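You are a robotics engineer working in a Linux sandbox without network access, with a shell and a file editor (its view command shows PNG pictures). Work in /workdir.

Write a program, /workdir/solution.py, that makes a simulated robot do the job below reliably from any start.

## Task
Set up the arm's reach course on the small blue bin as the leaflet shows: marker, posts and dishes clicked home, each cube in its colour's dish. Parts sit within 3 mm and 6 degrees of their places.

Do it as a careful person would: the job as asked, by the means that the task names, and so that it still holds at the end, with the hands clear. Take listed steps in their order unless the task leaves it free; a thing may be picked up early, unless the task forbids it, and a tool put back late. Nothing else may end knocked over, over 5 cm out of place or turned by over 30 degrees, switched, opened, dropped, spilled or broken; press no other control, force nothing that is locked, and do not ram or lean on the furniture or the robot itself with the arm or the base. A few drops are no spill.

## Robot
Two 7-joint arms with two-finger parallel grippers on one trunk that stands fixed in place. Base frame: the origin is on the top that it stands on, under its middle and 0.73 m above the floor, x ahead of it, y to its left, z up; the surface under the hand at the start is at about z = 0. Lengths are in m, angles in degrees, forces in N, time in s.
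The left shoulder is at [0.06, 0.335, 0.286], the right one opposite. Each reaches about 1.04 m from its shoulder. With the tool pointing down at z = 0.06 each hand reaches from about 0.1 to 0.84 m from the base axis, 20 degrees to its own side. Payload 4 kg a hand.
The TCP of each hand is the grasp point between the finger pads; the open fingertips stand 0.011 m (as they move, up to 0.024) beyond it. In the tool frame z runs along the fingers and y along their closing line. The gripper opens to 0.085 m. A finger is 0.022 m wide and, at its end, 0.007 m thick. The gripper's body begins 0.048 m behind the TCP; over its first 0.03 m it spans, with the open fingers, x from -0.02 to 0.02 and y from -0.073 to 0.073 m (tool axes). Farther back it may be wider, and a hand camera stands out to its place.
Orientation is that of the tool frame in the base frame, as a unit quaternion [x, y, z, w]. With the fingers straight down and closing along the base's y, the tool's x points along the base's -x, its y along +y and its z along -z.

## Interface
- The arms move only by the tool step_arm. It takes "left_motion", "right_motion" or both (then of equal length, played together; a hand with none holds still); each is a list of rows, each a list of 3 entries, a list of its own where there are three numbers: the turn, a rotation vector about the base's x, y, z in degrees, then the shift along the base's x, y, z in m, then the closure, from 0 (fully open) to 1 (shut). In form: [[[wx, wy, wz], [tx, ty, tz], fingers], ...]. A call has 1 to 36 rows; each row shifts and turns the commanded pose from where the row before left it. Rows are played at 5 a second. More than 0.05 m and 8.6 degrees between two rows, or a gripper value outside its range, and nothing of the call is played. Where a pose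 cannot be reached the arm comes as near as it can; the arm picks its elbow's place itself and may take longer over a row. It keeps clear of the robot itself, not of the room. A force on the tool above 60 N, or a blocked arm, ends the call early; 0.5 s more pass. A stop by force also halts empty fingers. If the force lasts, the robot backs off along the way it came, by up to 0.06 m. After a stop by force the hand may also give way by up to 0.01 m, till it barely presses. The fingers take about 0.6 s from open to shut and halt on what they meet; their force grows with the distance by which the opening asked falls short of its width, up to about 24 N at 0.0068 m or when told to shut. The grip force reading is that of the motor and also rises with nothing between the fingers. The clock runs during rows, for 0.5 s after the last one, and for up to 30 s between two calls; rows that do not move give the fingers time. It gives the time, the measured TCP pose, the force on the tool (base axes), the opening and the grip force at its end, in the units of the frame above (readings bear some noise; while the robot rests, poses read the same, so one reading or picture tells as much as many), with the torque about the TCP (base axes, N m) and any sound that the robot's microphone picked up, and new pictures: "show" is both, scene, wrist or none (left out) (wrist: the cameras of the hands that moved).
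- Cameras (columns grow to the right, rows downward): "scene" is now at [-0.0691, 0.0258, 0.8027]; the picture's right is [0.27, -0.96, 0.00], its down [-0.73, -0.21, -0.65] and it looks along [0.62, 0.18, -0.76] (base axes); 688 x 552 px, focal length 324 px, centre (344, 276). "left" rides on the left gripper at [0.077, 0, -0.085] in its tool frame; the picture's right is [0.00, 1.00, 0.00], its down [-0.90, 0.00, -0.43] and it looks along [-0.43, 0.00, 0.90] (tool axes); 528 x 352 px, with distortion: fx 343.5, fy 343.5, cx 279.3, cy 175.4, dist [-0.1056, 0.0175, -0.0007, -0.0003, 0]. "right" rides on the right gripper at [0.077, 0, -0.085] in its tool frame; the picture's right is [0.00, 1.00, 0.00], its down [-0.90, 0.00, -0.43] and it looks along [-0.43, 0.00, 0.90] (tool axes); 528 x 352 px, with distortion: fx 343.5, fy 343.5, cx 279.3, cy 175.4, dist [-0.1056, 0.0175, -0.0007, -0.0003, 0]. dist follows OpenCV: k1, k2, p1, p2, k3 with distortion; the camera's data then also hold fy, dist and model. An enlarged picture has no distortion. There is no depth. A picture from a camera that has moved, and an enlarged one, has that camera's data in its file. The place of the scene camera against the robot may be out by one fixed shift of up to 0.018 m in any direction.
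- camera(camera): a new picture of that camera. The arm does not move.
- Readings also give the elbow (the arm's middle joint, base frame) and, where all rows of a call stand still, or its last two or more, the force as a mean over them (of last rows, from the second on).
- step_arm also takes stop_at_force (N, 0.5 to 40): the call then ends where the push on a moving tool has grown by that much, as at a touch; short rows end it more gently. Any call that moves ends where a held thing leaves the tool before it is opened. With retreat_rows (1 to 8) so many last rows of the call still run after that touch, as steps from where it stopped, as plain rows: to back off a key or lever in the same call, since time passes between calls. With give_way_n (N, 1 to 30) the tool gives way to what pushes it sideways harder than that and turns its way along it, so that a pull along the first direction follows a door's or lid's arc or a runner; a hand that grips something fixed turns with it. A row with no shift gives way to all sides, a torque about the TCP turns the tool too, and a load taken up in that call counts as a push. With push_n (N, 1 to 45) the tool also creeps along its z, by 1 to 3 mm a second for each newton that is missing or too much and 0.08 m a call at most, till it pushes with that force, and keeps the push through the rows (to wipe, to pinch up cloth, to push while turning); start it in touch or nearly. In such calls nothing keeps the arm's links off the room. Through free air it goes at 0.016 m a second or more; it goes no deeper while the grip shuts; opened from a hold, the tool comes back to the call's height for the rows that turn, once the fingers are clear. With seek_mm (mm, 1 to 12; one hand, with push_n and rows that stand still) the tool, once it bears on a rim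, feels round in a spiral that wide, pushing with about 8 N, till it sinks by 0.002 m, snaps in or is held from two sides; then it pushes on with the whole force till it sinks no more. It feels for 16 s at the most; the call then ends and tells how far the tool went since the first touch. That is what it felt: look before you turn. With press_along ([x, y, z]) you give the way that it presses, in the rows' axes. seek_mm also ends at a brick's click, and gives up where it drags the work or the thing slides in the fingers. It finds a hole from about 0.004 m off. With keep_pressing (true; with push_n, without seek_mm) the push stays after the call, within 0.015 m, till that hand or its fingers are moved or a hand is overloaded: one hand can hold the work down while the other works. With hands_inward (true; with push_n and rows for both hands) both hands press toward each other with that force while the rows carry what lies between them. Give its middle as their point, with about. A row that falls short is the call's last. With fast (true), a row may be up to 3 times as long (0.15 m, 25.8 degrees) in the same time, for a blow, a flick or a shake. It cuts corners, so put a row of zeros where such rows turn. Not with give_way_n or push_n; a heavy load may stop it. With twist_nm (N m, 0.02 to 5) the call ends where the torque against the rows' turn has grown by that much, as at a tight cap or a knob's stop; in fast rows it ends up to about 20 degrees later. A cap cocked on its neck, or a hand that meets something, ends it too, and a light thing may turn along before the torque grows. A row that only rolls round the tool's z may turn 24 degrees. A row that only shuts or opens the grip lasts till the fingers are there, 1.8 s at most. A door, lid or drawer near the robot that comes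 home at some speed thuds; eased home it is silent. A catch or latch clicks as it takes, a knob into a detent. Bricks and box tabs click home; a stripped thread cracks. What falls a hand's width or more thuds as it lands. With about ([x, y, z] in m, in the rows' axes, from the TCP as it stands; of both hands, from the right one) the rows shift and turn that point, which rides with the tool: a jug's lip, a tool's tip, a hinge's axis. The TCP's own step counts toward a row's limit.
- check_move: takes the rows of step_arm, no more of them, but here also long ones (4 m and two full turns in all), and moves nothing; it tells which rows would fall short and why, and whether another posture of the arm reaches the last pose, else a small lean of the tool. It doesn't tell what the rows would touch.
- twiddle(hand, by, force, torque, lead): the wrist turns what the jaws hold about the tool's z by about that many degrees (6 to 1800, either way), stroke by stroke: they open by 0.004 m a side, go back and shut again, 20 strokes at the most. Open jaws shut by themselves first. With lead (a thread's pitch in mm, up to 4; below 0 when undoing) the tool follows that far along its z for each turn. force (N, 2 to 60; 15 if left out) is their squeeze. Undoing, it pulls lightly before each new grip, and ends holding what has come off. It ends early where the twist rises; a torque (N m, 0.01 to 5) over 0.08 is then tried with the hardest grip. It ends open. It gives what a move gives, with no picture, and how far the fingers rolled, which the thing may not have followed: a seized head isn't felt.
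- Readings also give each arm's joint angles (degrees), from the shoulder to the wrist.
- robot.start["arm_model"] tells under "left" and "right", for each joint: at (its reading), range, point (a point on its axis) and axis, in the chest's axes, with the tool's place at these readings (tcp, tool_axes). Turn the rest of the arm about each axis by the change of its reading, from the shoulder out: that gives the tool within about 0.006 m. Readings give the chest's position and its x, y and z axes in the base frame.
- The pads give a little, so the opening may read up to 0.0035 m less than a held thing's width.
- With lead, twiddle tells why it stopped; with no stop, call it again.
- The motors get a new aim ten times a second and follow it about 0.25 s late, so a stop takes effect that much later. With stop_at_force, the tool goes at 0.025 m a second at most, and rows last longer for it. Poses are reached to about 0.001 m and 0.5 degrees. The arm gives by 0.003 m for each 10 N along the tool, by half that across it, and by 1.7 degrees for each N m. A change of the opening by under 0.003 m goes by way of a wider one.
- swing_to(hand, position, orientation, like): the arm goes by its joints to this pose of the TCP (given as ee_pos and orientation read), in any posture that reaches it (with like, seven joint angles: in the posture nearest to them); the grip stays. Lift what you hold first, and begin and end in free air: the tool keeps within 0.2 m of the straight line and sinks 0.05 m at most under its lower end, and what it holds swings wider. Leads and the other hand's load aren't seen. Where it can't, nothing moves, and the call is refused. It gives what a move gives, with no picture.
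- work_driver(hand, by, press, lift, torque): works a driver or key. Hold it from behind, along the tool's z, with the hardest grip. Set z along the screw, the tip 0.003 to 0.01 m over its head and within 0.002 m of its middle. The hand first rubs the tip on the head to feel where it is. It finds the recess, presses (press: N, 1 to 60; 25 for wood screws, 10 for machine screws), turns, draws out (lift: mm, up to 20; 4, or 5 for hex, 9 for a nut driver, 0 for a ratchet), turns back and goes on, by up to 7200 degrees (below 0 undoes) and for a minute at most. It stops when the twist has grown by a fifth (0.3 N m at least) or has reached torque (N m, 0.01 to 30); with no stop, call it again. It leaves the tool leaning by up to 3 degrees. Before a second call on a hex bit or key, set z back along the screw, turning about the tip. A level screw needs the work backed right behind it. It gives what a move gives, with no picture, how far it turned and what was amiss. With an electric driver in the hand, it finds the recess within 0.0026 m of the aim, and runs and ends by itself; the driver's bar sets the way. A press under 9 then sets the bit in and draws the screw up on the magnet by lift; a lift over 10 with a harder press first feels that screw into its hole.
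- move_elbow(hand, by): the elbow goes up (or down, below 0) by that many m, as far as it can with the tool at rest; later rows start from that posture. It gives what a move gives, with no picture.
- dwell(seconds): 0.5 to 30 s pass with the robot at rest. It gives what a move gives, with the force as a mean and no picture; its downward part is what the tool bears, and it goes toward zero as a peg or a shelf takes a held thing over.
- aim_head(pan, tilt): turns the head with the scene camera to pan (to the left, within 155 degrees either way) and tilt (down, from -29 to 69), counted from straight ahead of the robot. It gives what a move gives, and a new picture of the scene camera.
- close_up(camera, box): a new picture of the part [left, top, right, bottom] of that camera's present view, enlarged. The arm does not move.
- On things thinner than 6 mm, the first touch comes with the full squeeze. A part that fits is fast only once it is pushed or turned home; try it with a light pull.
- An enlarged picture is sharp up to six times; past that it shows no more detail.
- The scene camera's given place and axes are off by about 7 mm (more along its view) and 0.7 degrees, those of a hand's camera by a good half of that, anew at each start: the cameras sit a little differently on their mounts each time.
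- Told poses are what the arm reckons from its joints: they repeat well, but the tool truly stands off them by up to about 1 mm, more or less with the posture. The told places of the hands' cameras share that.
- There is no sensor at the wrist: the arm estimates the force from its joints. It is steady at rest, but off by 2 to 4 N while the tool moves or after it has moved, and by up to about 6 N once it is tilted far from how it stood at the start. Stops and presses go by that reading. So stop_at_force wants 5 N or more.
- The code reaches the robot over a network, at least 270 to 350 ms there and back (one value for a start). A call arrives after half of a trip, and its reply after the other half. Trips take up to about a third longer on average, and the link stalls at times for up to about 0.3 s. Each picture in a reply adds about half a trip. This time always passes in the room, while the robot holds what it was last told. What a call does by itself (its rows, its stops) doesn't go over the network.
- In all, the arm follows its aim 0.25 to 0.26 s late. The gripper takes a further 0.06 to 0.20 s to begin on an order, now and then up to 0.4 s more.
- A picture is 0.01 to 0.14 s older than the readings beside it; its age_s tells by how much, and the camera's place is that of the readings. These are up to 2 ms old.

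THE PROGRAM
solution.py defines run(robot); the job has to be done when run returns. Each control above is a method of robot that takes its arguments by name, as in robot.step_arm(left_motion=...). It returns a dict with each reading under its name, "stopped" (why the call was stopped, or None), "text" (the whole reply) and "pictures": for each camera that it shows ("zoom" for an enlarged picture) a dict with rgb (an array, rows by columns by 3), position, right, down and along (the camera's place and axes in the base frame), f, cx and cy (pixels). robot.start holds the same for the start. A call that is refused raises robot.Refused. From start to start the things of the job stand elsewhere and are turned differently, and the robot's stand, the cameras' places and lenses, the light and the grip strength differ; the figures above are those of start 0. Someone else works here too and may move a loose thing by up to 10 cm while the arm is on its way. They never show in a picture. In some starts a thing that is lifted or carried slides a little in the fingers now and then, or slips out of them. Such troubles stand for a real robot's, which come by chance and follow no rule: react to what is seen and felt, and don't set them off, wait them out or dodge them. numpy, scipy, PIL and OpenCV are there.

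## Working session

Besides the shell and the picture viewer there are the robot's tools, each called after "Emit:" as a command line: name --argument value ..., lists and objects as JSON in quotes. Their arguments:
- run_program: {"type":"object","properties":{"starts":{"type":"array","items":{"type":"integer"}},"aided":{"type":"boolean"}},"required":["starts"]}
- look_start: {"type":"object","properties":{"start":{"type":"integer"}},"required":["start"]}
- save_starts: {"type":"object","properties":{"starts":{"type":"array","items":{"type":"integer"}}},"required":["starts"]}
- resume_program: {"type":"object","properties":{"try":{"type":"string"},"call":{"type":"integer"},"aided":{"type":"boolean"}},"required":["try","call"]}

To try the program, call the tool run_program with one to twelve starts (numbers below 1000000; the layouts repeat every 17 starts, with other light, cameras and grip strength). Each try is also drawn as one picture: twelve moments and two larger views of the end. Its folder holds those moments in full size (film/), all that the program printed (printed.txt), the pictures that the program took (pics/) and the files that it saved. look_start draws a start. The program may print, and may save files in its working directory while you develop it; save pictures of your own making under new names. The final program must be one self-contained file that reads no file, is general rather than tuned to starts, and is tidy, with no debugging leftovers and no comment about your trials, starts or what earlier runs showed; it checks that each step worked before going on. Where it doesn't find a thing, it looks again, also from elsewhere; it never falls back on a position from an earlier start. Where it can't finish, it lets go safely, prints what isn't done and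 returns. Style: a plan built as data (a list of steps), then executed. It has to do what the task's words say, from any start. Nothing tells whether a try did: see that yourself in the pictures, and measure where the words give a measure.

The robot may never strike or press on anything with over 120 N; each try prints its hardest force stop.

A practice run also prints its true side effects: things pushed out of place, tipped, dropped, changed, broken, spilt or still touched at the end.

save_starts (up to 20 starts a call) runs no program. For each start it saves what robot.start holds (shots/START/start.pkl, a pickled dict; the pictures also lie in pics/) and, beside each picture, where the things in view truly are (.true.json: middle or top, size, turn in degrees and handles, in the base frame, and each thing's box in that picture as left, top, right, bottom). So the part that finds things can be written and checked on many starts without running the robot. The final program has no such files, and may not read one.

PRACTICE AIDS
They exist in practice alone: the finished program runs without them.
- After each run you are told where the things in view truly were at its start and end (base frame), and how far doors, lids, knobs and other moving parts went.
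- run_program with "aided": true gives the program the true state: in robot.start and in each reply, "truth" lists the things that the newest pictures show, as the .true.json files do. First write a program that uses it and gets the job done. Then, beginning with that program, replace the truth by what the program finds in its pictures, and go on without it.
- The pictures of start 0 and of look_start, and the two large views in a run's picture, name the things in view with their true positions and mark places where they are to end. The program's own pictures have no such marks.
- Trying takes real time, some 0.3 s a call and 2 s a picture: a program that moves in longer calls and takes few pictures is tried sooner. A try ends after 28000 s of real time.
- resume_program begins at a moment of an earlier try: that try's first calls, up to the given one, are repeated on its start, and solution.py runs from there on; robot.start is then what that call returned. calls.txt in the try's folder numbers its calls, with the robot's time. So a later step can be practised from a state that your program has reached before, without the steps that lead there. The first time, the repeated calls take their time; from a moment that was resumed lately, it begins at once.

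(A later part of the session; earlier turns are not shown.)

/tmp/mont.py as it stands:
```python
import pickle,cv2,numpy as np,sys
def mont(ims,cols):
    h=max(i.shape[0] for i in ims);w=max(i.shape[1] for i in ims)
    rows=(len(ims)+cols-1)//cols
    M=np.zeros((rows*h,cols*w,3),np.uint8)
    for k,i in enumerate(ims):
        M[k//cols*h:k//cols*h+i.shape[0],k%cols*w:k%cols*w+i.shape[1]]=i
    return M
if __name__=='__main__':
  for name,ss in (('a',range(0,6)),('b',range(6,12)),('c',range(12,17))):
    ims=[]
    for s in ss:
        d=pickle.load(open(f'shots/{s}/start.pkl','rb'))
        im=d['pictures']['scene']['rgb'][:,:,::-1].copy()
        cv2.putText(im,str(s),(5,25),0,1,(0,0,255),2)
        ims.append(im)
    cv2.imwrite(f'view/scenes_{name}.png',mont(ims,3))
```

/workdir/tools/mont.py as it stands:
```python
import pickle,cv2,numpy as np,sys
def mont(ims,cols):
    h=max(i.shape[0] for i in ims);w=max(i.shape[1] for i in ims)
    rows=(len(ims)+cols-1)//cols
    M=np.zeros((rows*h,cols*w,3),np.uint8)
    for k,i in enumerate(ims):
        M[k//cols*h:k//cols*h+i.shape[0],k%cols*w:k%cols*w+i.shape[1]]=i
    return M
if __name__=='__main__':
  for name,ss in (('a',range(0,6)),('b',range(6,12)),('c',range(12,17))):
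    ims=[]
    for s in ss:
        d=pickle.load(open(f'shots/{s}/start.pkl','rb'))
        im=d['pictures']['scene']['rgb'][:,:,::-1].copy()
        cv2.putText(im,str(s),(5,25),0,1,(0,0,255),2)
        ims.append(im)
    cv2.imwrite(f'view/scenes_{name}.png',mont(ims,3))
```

View /workdir/view/scenes_a.png

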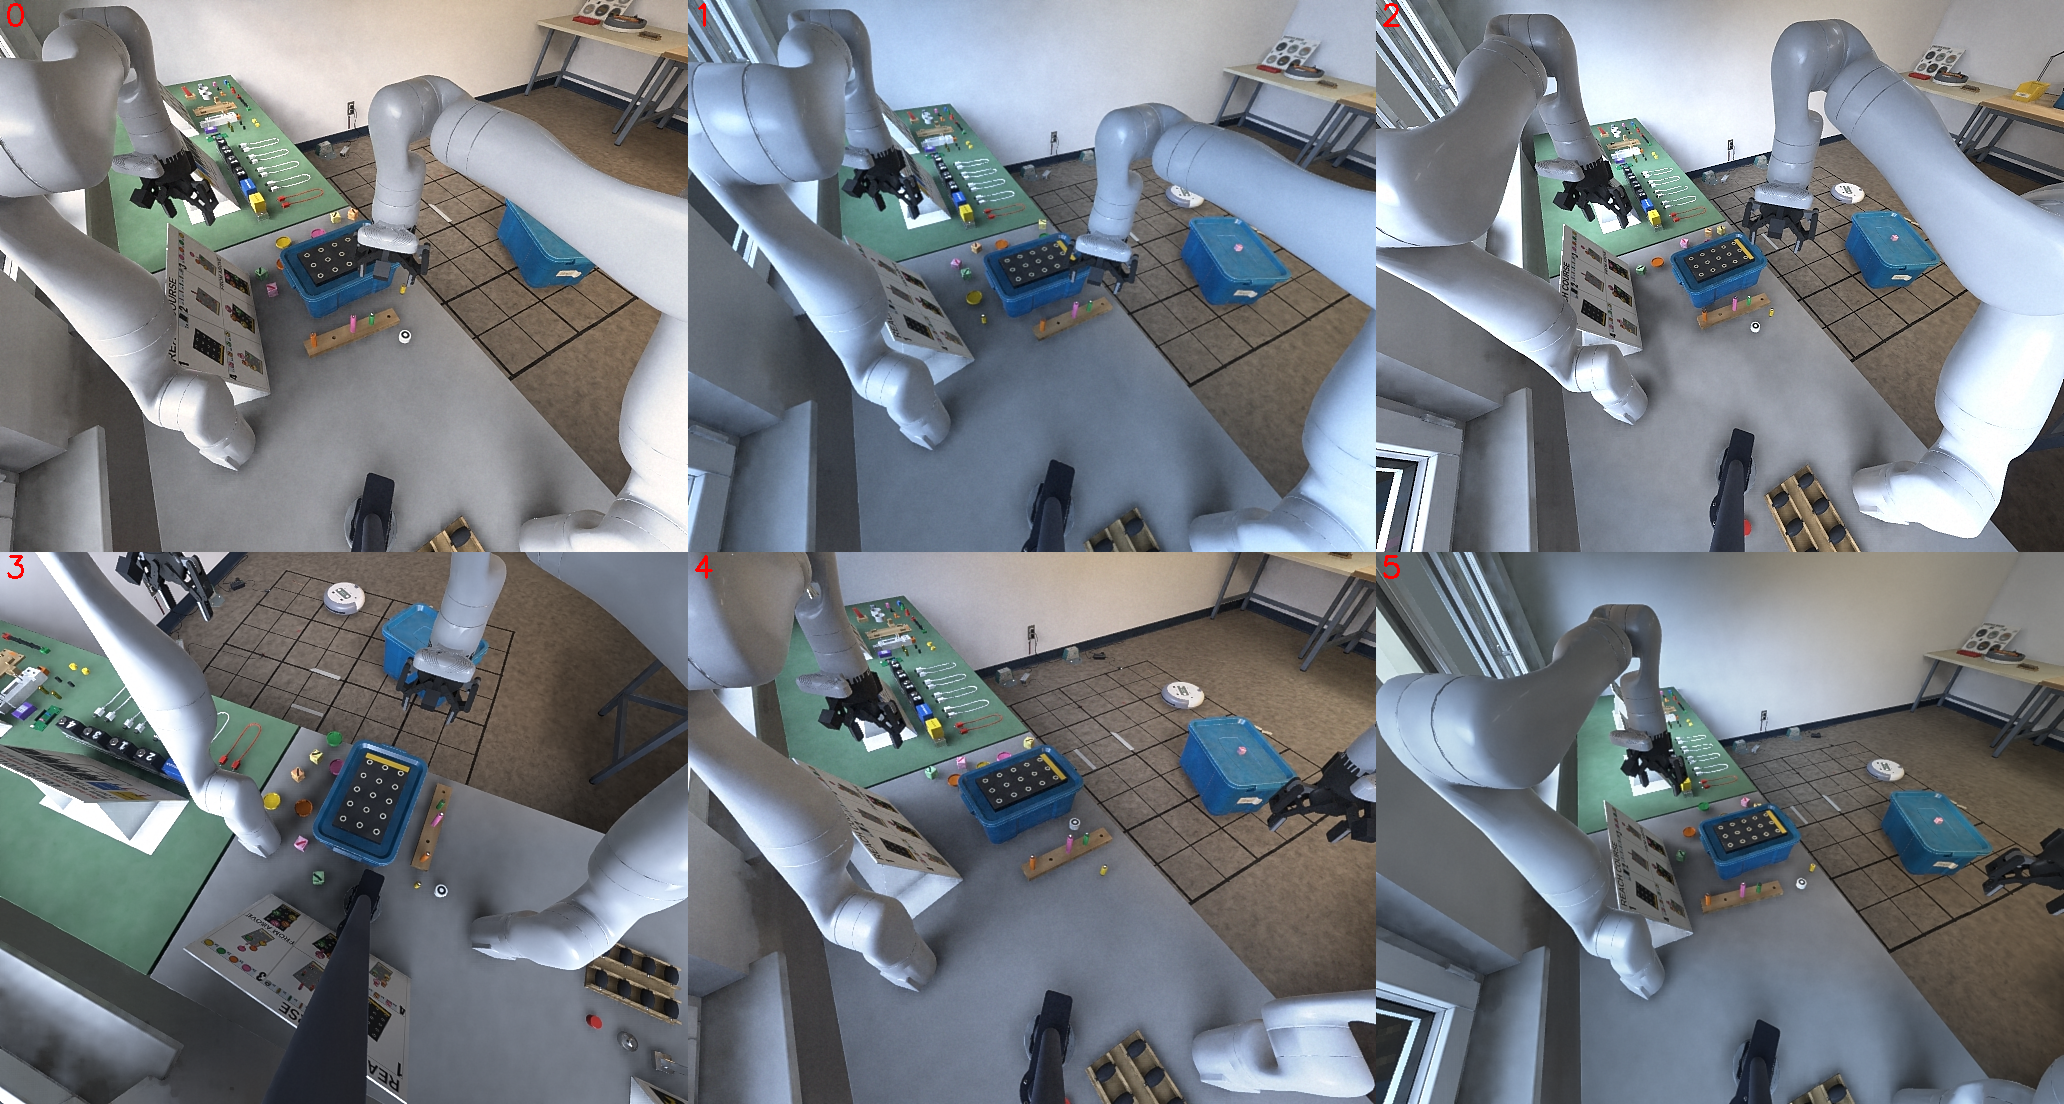

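View /workdir/view/scenes_b.png

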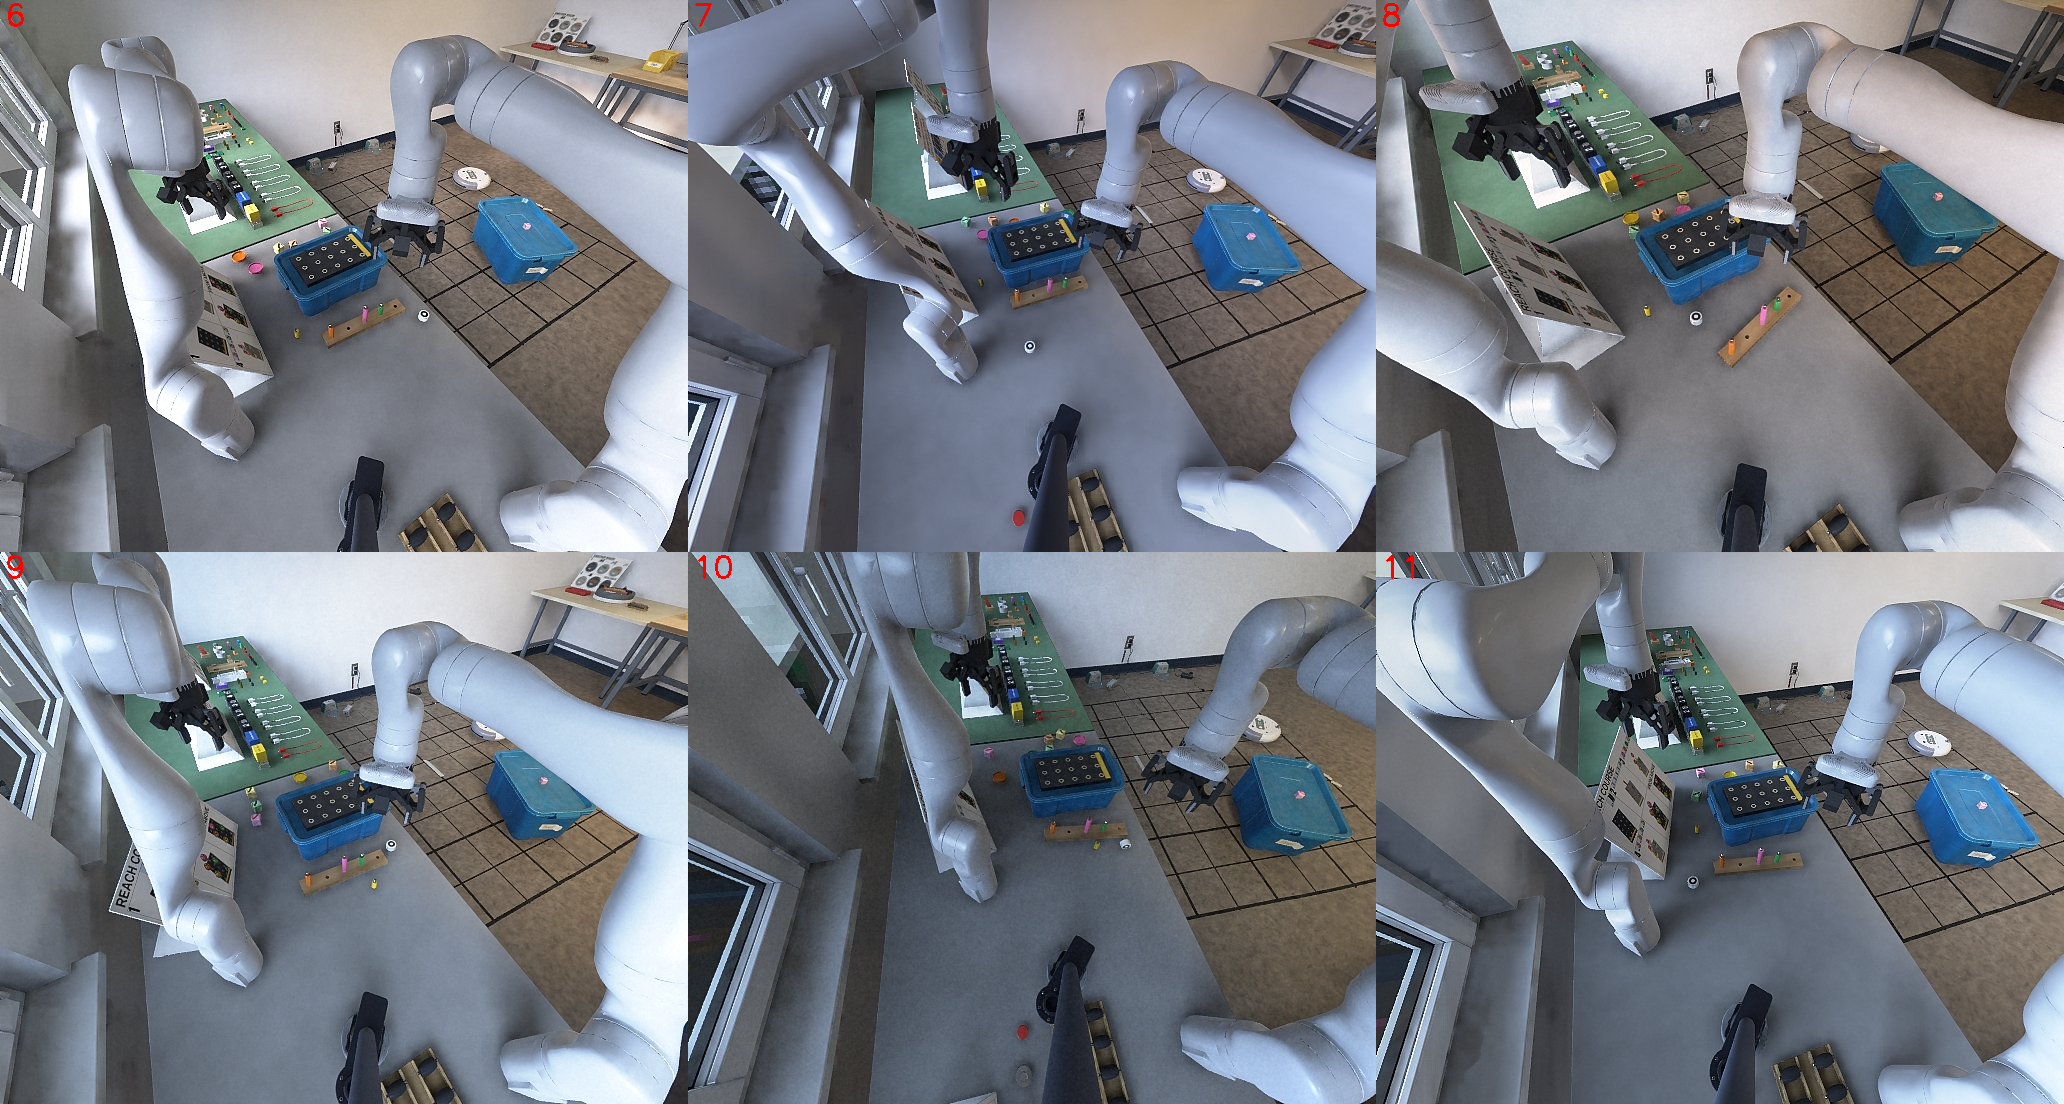

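View /workdir/view/scenes_c.png

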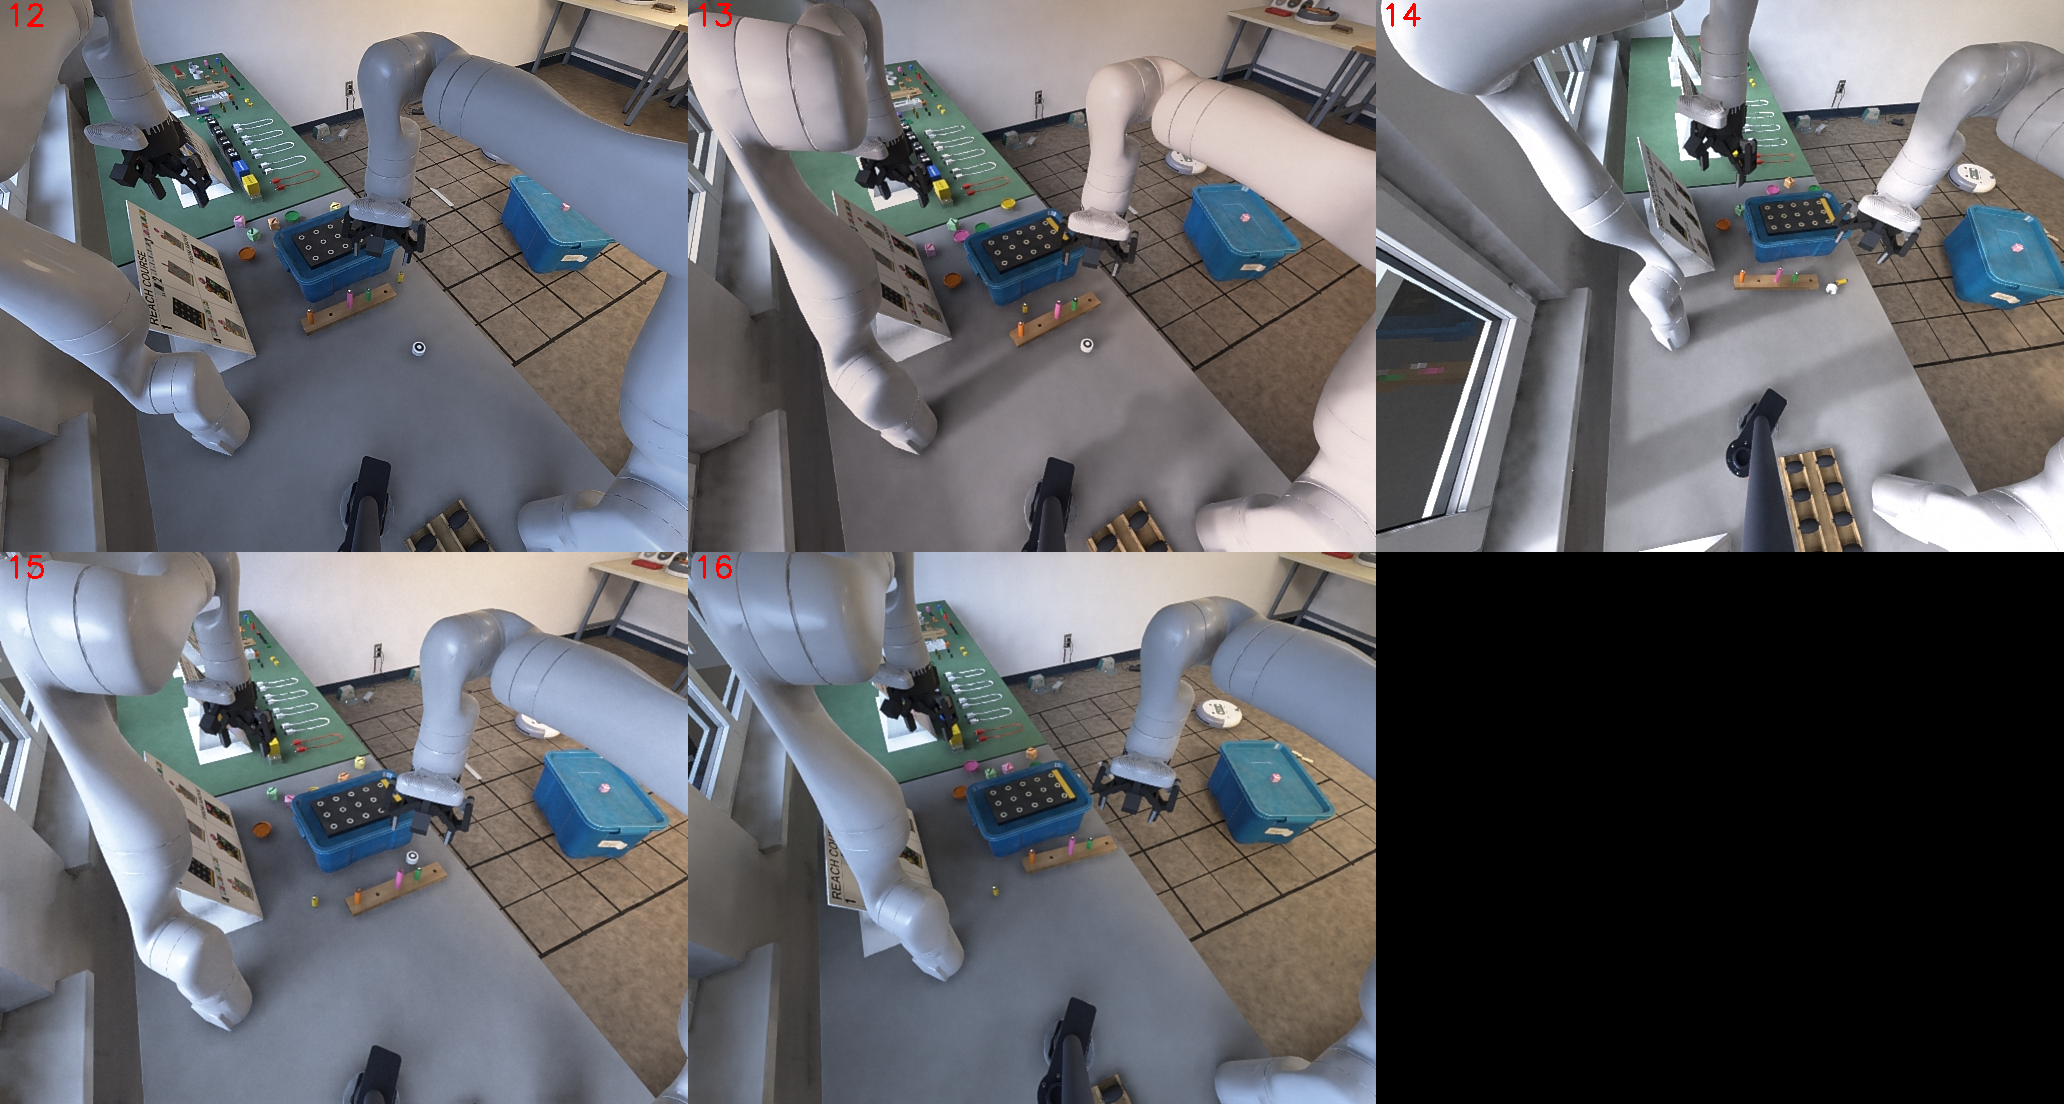

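```bash
cd /workdir; cat > tools/base.py <<'E'
import numpy as np, cv2, pickle, json
from scipy.spatial.transform import Rotation as Rot, Slerp

CAM_P=np.array([0.077,0,-0.085]); CAM_AX=np.array([[0,1,0],[-0.9025,0,-0.4307],[-0.4307,0,0.9025]]).T
def Rz(d): return Rot.from_euler('z',d,degrees=True).as_matrix()
DOWN=np.diag([-1.,1,-1])
class B:
    def __init__(s,robot):
        s.r=robot; s.last=robot.start; s.n=0
        s.cmd={h:s.pose(h) for h in('left','right')}
        s.grip={'left':0.,'right':0.}
    def pose(s,h):
        return np.array(s.last[h+'_ee_pos']),Rot.from_quat(s.last[h+'_orientation']).as_matrix()
    def rows(s,h,p,R,g=None,step=0.045,turn=8.0,frm=None):
        p0,R0=frm or s.pose(h)
        rv=Rot.from_matrix(R@R0.T).as_rotvec(degrees=True)
        n=int(max(1,np.ceil(np.linalg.norm(p-p0)/step),np.ceil(np.linalg.norm(rv)/turn)))
        g=s.grip[h] if g is None else g
        s.grip[h]=g
        return [[(rv/n).tolist(),((p-p0)/n).tolist(),g]]*n
    def go(s,h,p,R=None,g=None,step=0.045,**kw):
        R=s.pose(h)[1] if R is None else R
        rows=s.rows(h,np.array(p,float),R,g,step)
        for i in range(0,len(rows),36):
            s.last=s.r.step_arm(**{h+'_motion':rows[i:i+36]},**kw)
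            if s.last['stopped']: print('STOP',s.last['stopped'])
        print(h,'go',np.round(p,4),'->',s.last[h+'_ee_pos'],'F',s.last[h+'_force'],'w',s.last[h+'_grip_width'],'t',s.last['t'],s.last[h+'_joint angles'])
        return s.last
    def snap(s,c,name,box=None):
        r=s.r.camera(camera=c) if box is None else s.r.close_up(camera=c,box=[int(b) for b in box])
        p=r['pictures']['zoom' if box is not None else c]
        cv2.imwrite(name+'.png',p['rgb'][:,:,::-1])
        pickle.dump((p,r.get('truth')),open(name+'.pkl','wb'))
        return p
def look_pose(eye,target,up=(0,0,1)):
    eye=np.array(eye,float);a=np.array(target)-eye;a/=np.linalg.norm(a)
    r=np.cross(a,up);r/=np.linalg.norm(r);d=np.cross(a,r)
    R=np.stack([r,d,a],1)@CAM_AX.T
    R=Rot.from_matrix(R).as_matrix()
    return eye-R@CAM_P,R
E
cat tools/base.py > solution.py; cat >> solution.py <<'E'
def run(robot):
    b=B(robot)
    print(json.dumps(robot.start.get('truth')))
    p,R=look_pose([0.50,0.21,0.40],[0.309,0.498,0.133],up=(0,0,-1))
    print(p,R)
    b.go('left',[0.40,0.62,0.55])
    r=robot.check_move(right_motion=b.rows('right',p,R)); print(r['text'])
    b.go('right',p,R)
    b.snap('right','leaf')
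    for i,box in enumerate([[88,58,440,293],[100,30,300,163],[230,30,430,163],[100,160,300,293],[230,160,430,293]]):
        z=b.snap('right','leaf%d'%i,box)
        print({k:(v.shape if k=='rgb' else v) for k,v in z.items()})
    z=b.snap('scene','sz',[150,200,290,410])
    print({k:(v.shape if k=='rgb' else v) for k,v in z.items()})
    print(robot.camera(camera='scene')['text'])
E
```

```text
(no output)
```

Emit:
run_program --starts '[0]' --aided true

```text
start 0: the program ran to its end; ended at 13 s after 11 calls; force stops 0; side effects: none; picture: runs/003_start0/film.png
truly, at the start (base frame, m): target cube middle [0.882, 0.341, 0.016], turned 38.0 degrees; target cube middle [0.541, 0.49, 0.016], turned 64.0 degrees; target cube middle [0.921, 0.282, 0.016], turned -104.0 degrees; target cube middle [0.49, 0.429, 0.016], turned 125.0 degrees; start marker middle [0.436, 0.002, 0.015], turned -75.0 degrees; target post middle [0.599, 0.035, 0.025], turned -118.0 degrees; target dish middle [0.696, 0.479, 0.012], turned -50.0 degrees; target post middle [0.453, 0.102, 0.038], turned 40.0 degrees; target dish middle [0.825, 0.267, 0.012], turned 123.0 degrees; target post middle [0.342, 0.236, 0.045], turned 40.0 degrees; target dish middle [0.603, 0.435, 0.012], turned -131.0 degrees; target post middle [0.416, 0.147, 0.052], turned 40.0 degrees; target dish middle [0.769, 0.373, 0.012], turned 23.0 degrees; course leaflet middle [0.309, 0.498, 0.133], turned 34.0 degrees; post holder middle [0.416, 0.147, 0.009], turned 40.0 degrees; peg plate middle [0.592, 0.228, 0.125], turned 45.0 degrees
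truly, at the end (base frame, m): target cube middle [0.882, 0.341, 0.016], turned 38.0 degrees; target cube middle [0.541, 0.49, 0.016], turned 64.0 degrees; target cube middle [0.921, 0.282, 0.016], turned -104.0 degrees; target cube middle [0.49, 0.429, 0.016], turned 125.0 degrees; start marker middle [0.436, 0.002, 0.015], turned -75.0 degrees; target post middle [0.599, 0.035, 0.025], turned -118.0 degrees; target dish middle [0.696, 0.479, 0.012], turned -50.0 degrees; target post middle [0.453, 0.102, 0.038], turned 40.0 degrees; target dish middle [0.825, 0.267, 0.012], turned 123.0 degrees; target post middle [0.342, 0.236, 0.045], turned 40.0 degrees; target dish middle [0.603, 0.435, 0.012], turned -131.0 degrees; target post middle [0.416, 0.147, 0.052], turned 40.0 degrees; target dish middle [0.769, 0.373, 0.012], turned 23.0 degrees; peg plate middle [0.592, 0.228, 0.125], turned 45.0 degrees; small bin lid middle [0.59, 0.23, 0.119], turned 45.0 degrees; post holder middle [0.416, 0.147, 0.009], turned 40.0 degrees
.147, 0.009], "size": [0.048, 0.28, 0.018], "yaw": 40.0, "tilt": 0, "foot_top_z": [0.0, 0.018]}, {"name": "peg plate", "centre": [0.592, 0.228, 0.125], "size": [0.132, 0.238, 0.016], "yaw": 45.0, "tilt": 0, "foot_top_z": [0.117, 0.133]}]
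[0.44083277 0.29921551 0.35884382] [[ 4.93337161e-01 -8.33383433e-01 -2.49179652e-01]
 [-7.43880117e-01 -5.52695263e-01  3.75726387e-01]
 [-4.50844559e-01  1.11022302e-16 -8.92602478e-01]]
left go [0.4  0.62 0.55] -> [0.3957, 0.5966, 0.5163] F [0.2, 1.5, 0.3] w 0.0853 t 3.5 [-38.7, 20.7, -0.2, 41.5, 0.2, 117.4, -141.5]
right hand would fall short: row 11, 12, 13, 14, 15, 16 (row 11: joint 7 at its end (1 is at the shoulder); short by 0.011 m and 6.0 degrees; no clear posture reaches the last pose from here; it does with the tool turned by [15.0, -22.0, -14.0] degrees about the base axes)
right go [0.4408 0.2992 0.3588] -> [0.4154, 0.2171, 0.35] F [-0.6, -1.7, 1.6] w 0.0853 t 8.1 [31.9, 65.3, -112.3, 42.8, 81.2, 104.3, 175.1]
{'position': array([0.4043, 0.1186, 0.4068]), 'right': array([-0.975 ,  0.1843,  0.1239]), 'down': array([0.2186, 0.6982, 0.6818]), 'along': array([ 0.0392,  0.6919, -0.721 ]), 'f': 493.7, 'cx': 288.0, 'cy': 176.6, 'age_s': 0.03, 'rgb': (354, 528, 3)}
{'position': array([0.4043, 0.1186, 0.4067]), 'right': array([-0.975 ,  0.1844,  0.124 ]), 'down': array([0.2187, 0.6982, 0.6818]), 'along': array([ 0.0391,  0.6918, -0.7211]), 'f': 867.0, 'cx': 474.7, 'cy': 385.0, 'age_s': 0.036, 'rgb': (354, 528, 3)}
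{'position': array([0.4043, 0.1186, 0.4067]), 'right': array([-0.975 ,  0.1843,  0.1241]), 'down': array([0.2187, 0.6982, 0.6817]), 'along': array([ 0.039 ,  0.6918, -0.7211]), 'f': 875.3, 'cx': 128.0, 'cy': 385.4, 'age_s': 0.041, 'rgb': (354, 528, 3)}
{'position': array([0.4043, 0.1186, 0.4067]), 'right': array([-0.975 ,  0.1843,  0.124 ]), 'down': array([0.2187, 0.6982, 0.6817]), 'along': array([ 0.0391,  0.6918, -0.7211]), 'f': 871.8, 'cx': 474.6, 'cy': 41.1, 'age_s': 0.039, 'rgb': (354, 528, 3)}
{'position': array([0.4043, 0.1186, 0.4067]), 'right': array([-0.975 ,  0.1843,  0.124 ]), 'down': array([0.2187, 0.6982, 0.6818]), 'along': array([ 0.0391,  0.6918, -0.7211]), 'f': 880.1, 'cx': 128.0, 'cy': 41.0, 'age_s': 0.034, 'rgb': (354, 528, 3)}
{'position': array([-0.0691,  0.0258,  0.8027]), 'right': array([ 0.2736, -0.9618,  0.    ]), 'down': array([-0.7316, -0.2081, -0.6492]), 'along': array([ 0.6244,  0.1776, -0.7606]), 'f': 852.3, 'cx': 669.9, 'cy': 199.8, 'age_s': 0.028, 'rgb': (552, 688, 3)}
taken
```

```bash
cd /workdir; ls runs/003_start0 runs/003_start0/*/ | head -80; cat runs/003_start0/calls.txt
```

```text
runs/003_start0:
calls.txt
film
film.png
leaf.pkl
leaf.png
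leaf0.pkl
leaf0.png
leaf1.pkl
leaf1.png
leaf2.pkl
leaf2.png
leaf3.pkl
leaf3.png
leaf4.pkl
leaf4.png
pics
printed.txt
solution.py
sz.pkl
sz.png

runs/003_start0/film/:
00_0s.png
01_0s.png
02_8s.png
03_8s.png
04_8s.png
05_8s.png
06_12s.png
07_12s.png
08_12s.png
09_12s.png
10_13s.png
11_13s.png

runs/003_start0/pics/:
000_left.json
000_left.png
000_right.json
000_right.png
000_scene.json
000_scene.png
005_right.json
005_right.png
006_zoom.json
006_zoom.png
007_zoom.json
007_zoom.png
008_zoom.json
008_zoom.png
009_zoom.json
009_zoom.png
010_zoom.json
010_zoom.png
011_zoom.json
011_zoom.png
012_scene.json
012_scene.png
1 3.5 s step_arm
2 3.9 s check_move
3 8.1 s step_arm
4 8.5 s camera
5 9.0 s close_up
6 9.6 s close_up
7 10.1 s close_up
8 10.7 s close_up
9 11.2 s close_up
10 11.8 s close_up
11 12.3 s camera
```

View /workdir/runs/003_start0/film.png

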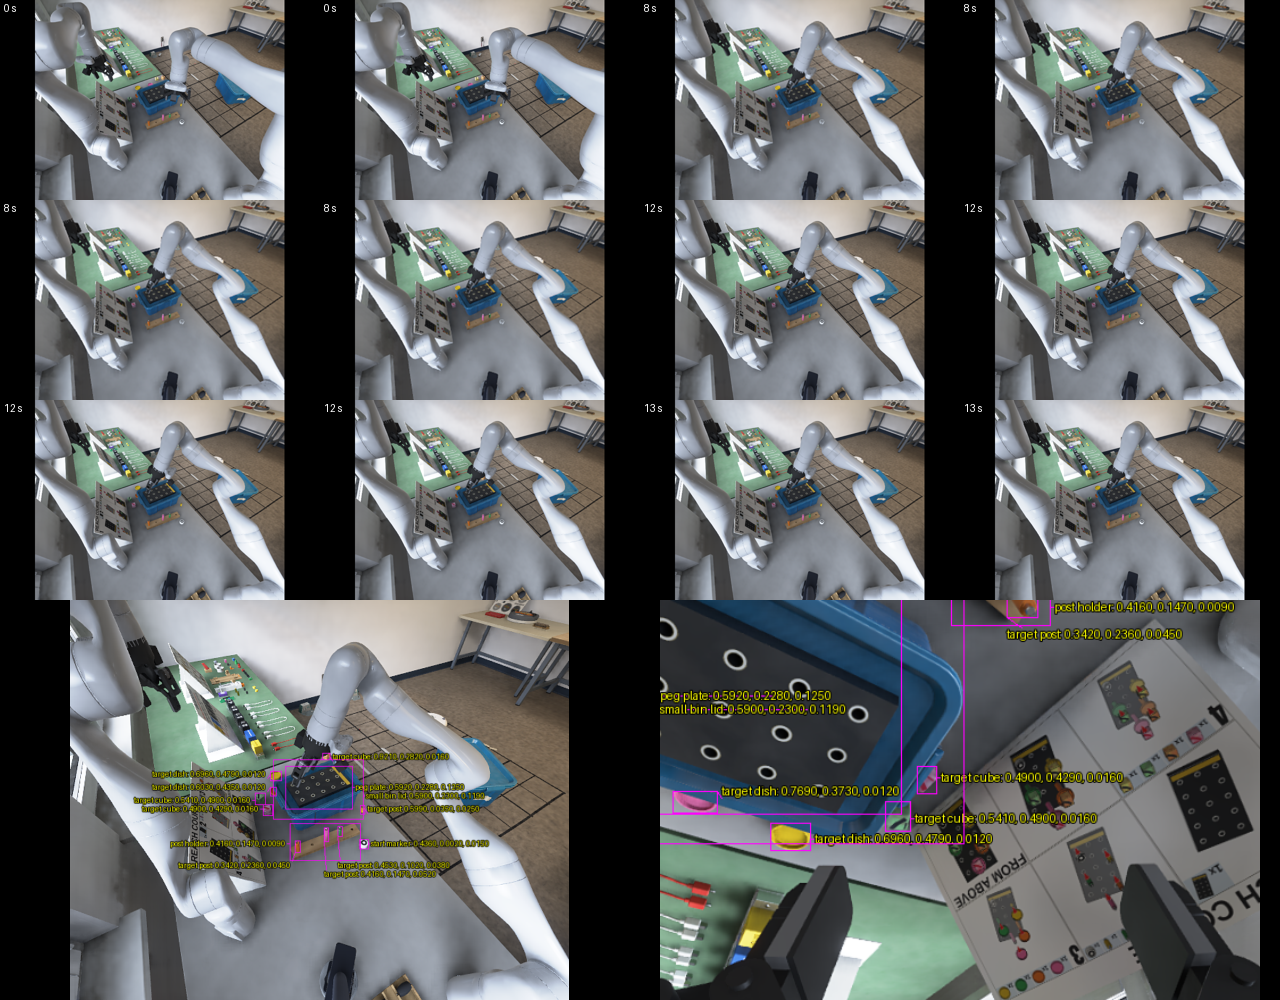

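View /workdir/runs/003_start0/sz.png

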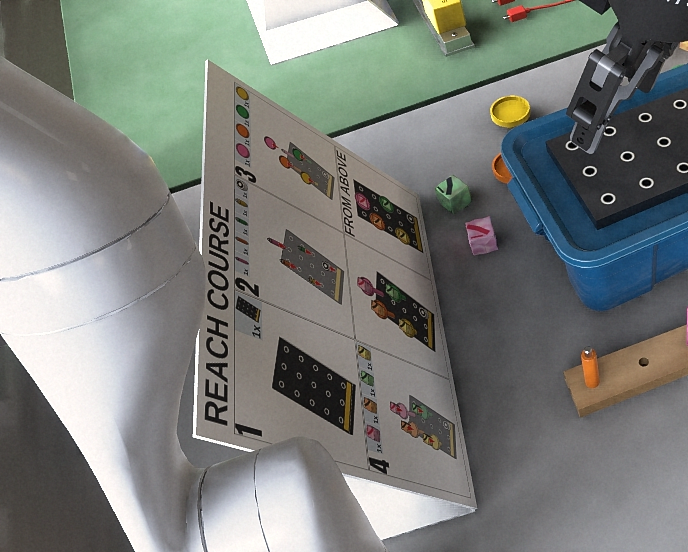

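View /workdir/runs/003_start0/leaf2.png

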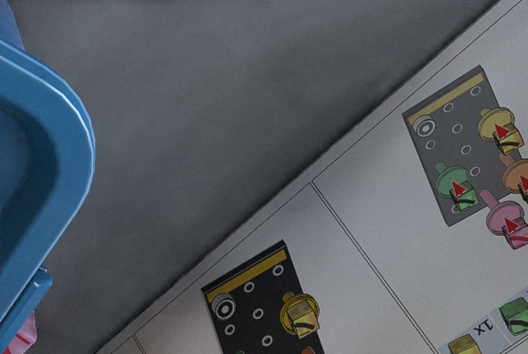

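```bash
cd /workdir; cat tools/base.py > solution.py; cat >> solution.py <<'E'
def project(p,X):
    d=np.array(X)-p['position']; z=d@p['along']; x=d@p['right']/z; y=d@p['down']/z
    if 'dist' in p:
        k=p['dist']; r2=x*x+y*y; f=1+k[0]*r2+k[1]*r2*r2; x,y=x*f,y*f
    return np.array([p['f']*x+p['cx'],p['f']*y+p['cy']])
def run(robot):
    b=B(robot)
    T=robot.start.get('truth')
    L=[t for t in T if 'leaflet' in t['name']][0]
    c=np.array(L['centre']); a=np.radians(L['yaw']); n=np.array([np.sin(a),-np.cos(a),0]); u=np.array([np.cos(a),np.sin(a),0])
    b.go('left',[0.40,0.62,0.50])
    p,R=look_pose(c+n*0.30+[0,0,0.30],c+n*0.02,up=-u)
    r=robot.check_move(right_motion=b.rows('right',p,R)); print(r['text'])
    b.go('right',p,R)
    P=b.snap('right','leaf')
    k=0
    for dz in (0.05,-0.065):
      for du in (-0.13,0,0.13):
        X=c+u*du+[0,0,dz]-n*dz*0.6
        uv=project(P,X)
        x0=np.clip(uv[0]-90,0,528-180);y0=np.clip(uv[1]-60,0,352-120)
        b.snap('right','leaf%d'%k,[x0,y0,x0+180,y0+120]); k+=1
E
```

```text
(no output)
```

Emit:
run_program --starts '[0,13,6]' --aided true

```text
start 0: the program ran to its end; ended at 8 s after 10 calls; force stops 0; side effects: none; picture: runs/004_start0/film.png
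truly, at the start (base frame, m): target cube middle [0.882, 0.341, 0.016], turned 38.0 degrees; target cube middle [0.541, 0.49, 0.016], turned 64.0 degrees; target cube middle [0.921, 0.282, 0.016], turned -104.0 degrees; target cube middle [0.49, 0.429, 0.016], turned 125.0 degrees; start marker middle [0.436, 0.002, 0.015], turned -75.0 degrees; target post middle [0.599, 0.035, 0.025], turned -118.0 degrees; target dish middle [0.696, 0.479, 0.012], turned -50.0 degrees; target post middle [0.453, 0.102, 0.038], turned 40.0 degrees; target dish middle [0.825, 0.267, 0.012], turned 123.0 degrees; target post middle [0.342, 0.236, 0.045], turned 40.0 degrees; target dish middle [0.603, 0.435, 0.012], turned -131.0 degrees; target post middle [0.416, 0.147, 0.052], turned 40.0 degrees; target dish middle [0.769, 0.373, 0.012], turned 23.0 degrees; course leaflet middle [0.309, 0.498, 0.133], turned 34.0 degrees; post holder middle [0.416, 0.147, 0.009], turned 40.0 degrees; peg plate middle [0.592, 0.228, 0.125], turned 45.0 degrees
truly, at the end (base frame, m): target cube middle [0.882, 0.341, 0.016], turned 38.0 degrees; target cube middle [0.541, 0.49, 0.016], turned 64.0 degrees; target cube middle [0.921, 0.282, 0.016], turned -104.0 degrees; target cube middle [0.49, 0.429, 0.016], turned 125.0 degrees; start marker middle [0.436, 0.002, 0.015], turned -75.0 degrees; target post middle [0.599, 0.035, 0.025], turned -118.0 degrees; target dish middle [0.696, 0.479, 0.012], turned -50.0 degrees; target post middle [0.453, 0.102, 0.038], turned 40.0 degrees; target dish middle [0.825, 0.267, 0.012], turned 123.0 degrees; target post middle [0.342, 0.236, 0.045], turned 40.0 degrees; target dish middle [0.603, 0.435, 0.012], turned -131.0 degrees; target post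 middle [0.416, 0.147, 0.052], turned 40.0 degrees; target dish middle [0.769, 0.373, 0.012], turned 23.0 degrees; peg plate middle [0.592, 0.228, 0.125], turned 45.0 degrees; small bin lid middle [0.59, 0.23, 0.119], turned 45.0 degrees; post holder middle [0.416, 0.147, 0.009], turned 40.0 degrees
left go [0.4  0.62 0.5 ] -> [0.4002, 0.6201, 0.5003] F [0.3, 1.2, -0.1] w 0.0853 t 1.6 [-25.4, 23.8, 33.2, 42.2, -14.3, 116.8, -130.3]
right hand would fall short: row 5, 6, 7, 8, 9 (row 5: joint 4, 6 at its end (1 is at the shoulder); short by 0.018 m and 4.0 degrees; no clear posture reaches the last pose from here)
right go [0.4621 0.3298 0.3527] -> [0.4146, 0.1983, 0.3427] F [0.2, -1.5, 1.7] w 0.0853 t 4.3 [44.5, 60.8, -8.7, 4.3, -18.3, 117.5, 143.2]

start 13: the program ran to its end; ended at 9 s after 10 calls; force stops 0; side effects: none; picture: runs/004_start13/film.png
truly, at the start (base frame, m): target cube middle [0.667, 0.376, 0.016], turned -172.0 degrees; target cube middle [0.71, 0.541, 0.016], turned -86.0 degrees; target cube middle [0.766, 0.264, 0.016], turned 143.0 degrees; target cube middle [0.573, 0.558, 0.016], turned 31.0 degrees; start marker middle [0.373, -0.007, 0.015], turned -109.0 degrees; target post middle [0.436, 0.185, 0.025], turned -81.0 degrees; target dish middle [0.879, 0.39, 0.012], turned 116.0 degrees; target post middle [0.482, 0.052, 0.038], turned 47.0 degrees; target dish middle [0.72, 0.433, 0.012], turned 58.0 degrees; target post middle [0.355, 0.171, 0.045], turned 47.0 degrees; target dish middle [0.473, 0.432, 0.012], turned -165.0 degrees; target post middle [0.439, 0.092, 0.052], turned 47.0 degrees; target dish middle [0.661, 0.486, 0.012], turned -148.0 degrees; course leaflet middle [0.381, 0.566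, 0.133], turned 44.0 degrees; post holder middle [0.439, 0.092, 0.009], turned 47.0 degrees; peg plate middle [0.592, 0.228, 0.125], turned 45.0 degrees
truly, at the end (base frame, m): target cube middle [0.667, 0.376, 0.016], turned -172.0 degrees; target cube middle [0.71, 0.541, 0.016], turned -86.0 degrees; target cube middle [0.766, 0.264, 0.016], turned 143.0 degrees; target cube middle [0.573, 0.558, 0.016], turned 31.0 degrees; start marker middle [0.373, -0.007, 0.015], turned -109.0 degrees; target post middle [0.436, 0.185, 0.025], turned -81.0 degrees; target dish middle [0.879, 0.39, 0.012], turned 116.0 degrees; target post middle [0.482, 0.052, 0.038], turned 47.0 degrees; target dish middle [0.72, 0.433, 0.012], turned 58.0 degrees; target post middle [0.355, 0.171, 0.045], turned 47.0 degrees; target dish middle [0.473, 0.432, 0.012], turned -165.0 degrees; target post middle [0.439, 0.092, 0.052], turned 47.0 degrees; target dish middle [0.661, 0.486, 0.012], turned -148.0 degrees; peg plate middle [0.592, 0.228, 0.125], turned 45.0 degrees; small bin lid middle [0.59, 0.23, 0.119], turned 45.0 degrees; small bin middle [0.59, 0.23, 0.063], turned 45.0 degrees
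left go [0.4  0.62 0.5 ] -> [0.4005, 0.62, 0.4998] F [-1.2, 0.2, -0.1] w 0.0852 t 2.2 [-20.5, 24.9, 44.5, 42.7, -19.4, 117.5, -127.0]
right hand would fall short: row 4, 5, 6, 7, 8, 9, 10 (row 4: joint 6 at its end (1 is at the shoulder); short by 0.025 m and 4.0 degrees; no clear posture reaches the last pose from here)
right go [0.561  0.427  0.3527] -> [0.4381, 0.168, 0.3411] F [-2.1, 1.1, 0.9] w 0.0852 t 5.0 [43.8, 57.3, -7.7, 10.0, -11.7, 116.0, 144.5]

start 6: the program ran to its end; ended at 9 s after 10 calls; force stops 0; side effects: none; picture: runs/004_start6/film.png
truly, at the start (base frame, m): target cube middle [0.699, 0.472, 0.016], turned -118.0 degrees; target cube middle [0.839, 0.318, 0.016], turned -78.0 degrees; target cube middle [0.729, 0.424, 0.016], turned -144.0 degrees; target cube middle [0.887, 0.351, 0.016], turned 127.0 degrees; start marker middle [0.513, -0.093, 0.015], turned 5.0 degrees; target post middle [0.356, 0.273, 0.025], turned 16.0 degrees; target dish middle [0.63, 0.43, 0.012], turned -67.0 degrees; target post middle [0.491, 0.042, 0.038], turned 42.0 degrees; target dish middle [0.717, 0.349, 0.012], turned 139.0 degrees; target post middle [0.375, 0.171, 0.045], turned 42.0 degrees; target dish middle [0.62, 0.601, 0.012], turned -103.0 degrees; target post middle [0.452, 0.085, 0.052], turned 42.0 degrees; target dish middle [0.579, 0.514, 0.012], turned -1.0 degrees; course leaflet middle [0.306, 0.512, 0.133], turned 45.0 degrees; peg plate middle [0.592, 0.228, 0.125], turned 45.0 degrees; post holder middle [0.452, 0.085, 0.009], turned 42.0 degrees
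truly, at the end (base frame, m): target cube middle [0.699, 0.472, 0.016], turned -118.0 degrees; target cube middle [0.839, 0.318, 0.016], turned -78.0 degrees; target cube middle [0.729, 0.424, 0.016], turned -144.0 degrees; target cube middle [0.887, 0.351, 0.016], turned 127.0 degrees; start marker middle [0.513, -0.093, 0.015], turned 5.0 degrees; target post middle [0.356, 0.273, 0.025], turned 16.0 degrees; target dish middle [0.63, 0.43, 0.012], turned -67.0 degrees; target post middle [0.491, 0.042, 0.038], turned 42.0 degrees; target dish middle [0.717, 0.349, 0.012], turned 139.0 degrees; target post middle [0.375, 0.171, 0.045], turned 42.0 degrees; target dish middle [0.62, 0.601, 0.012], turned -103.0 degrees; target post middle [0.452, 0.085, 0.052], turned 42.0 degrees; target dish middle [0.579, 0.514, 0.012], turned -1.0 degrees; peg plate middle [0.592, 0.228, 0.125], turned 45.0 degrees; small bin lid middle [0.59, 0.23, 0.119], turned 45.0 degrees; post holder middle [0.452, 0.085, 0.009], turned 42.0 degrees
left go [0.4  0.62 0.5 ] -> [0.4004, 0.6196, 0.4998] F [1.4, 1.2, -3.2] w 0.0853 t 2.1 [-20.9, 24.7, 43.6, 42.7, -19.0, 117.5, -127.3]
right hand would fall short: row 4, 5, 6, 7, 8, 9, 10 (row 4: joint 6 at its end (1 is at the shoulder); short by 0.01 m and 2.0 degrees; no clear posture reaches the last pose from here)
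right go [0.4884 0.3761 0.3527] -> [0.4169, 0.152, 0.3752] F [-0.6, 1.0, -0.7] w 0.0853 t 5.3 [41.3, 53.5, -25.6, 13.9, 1.7, 116.8, 142.7]
```

```bash
cd /workdir; cat > tools/m.py <<'E'
import sys,cv2,numpy as np
sys.path.insert(0,'/workdir/tools')
from mont import mont
out=sys.argv[1];cols=int(sys.argv[2])
ims=[]
for f in sys.argv[3:]:
    i=cv2.imread(f)
    if i is None: print('missing',f); continue
    cv2.putText(i,f.split('/')[-1][:-4],(3,14),0,0.5,(0,0,255),1); ims.append(i)
cv2.imwrite(out,mont(ims,cols))
E
python3 tools/m.py view/a.png 3 runs/004_start0/leaf.png runs/004_start13/leaf.png runs/004_start6/leaf.png runs/004_start0/leaf[0-5].png
```

```text
(no output)
```

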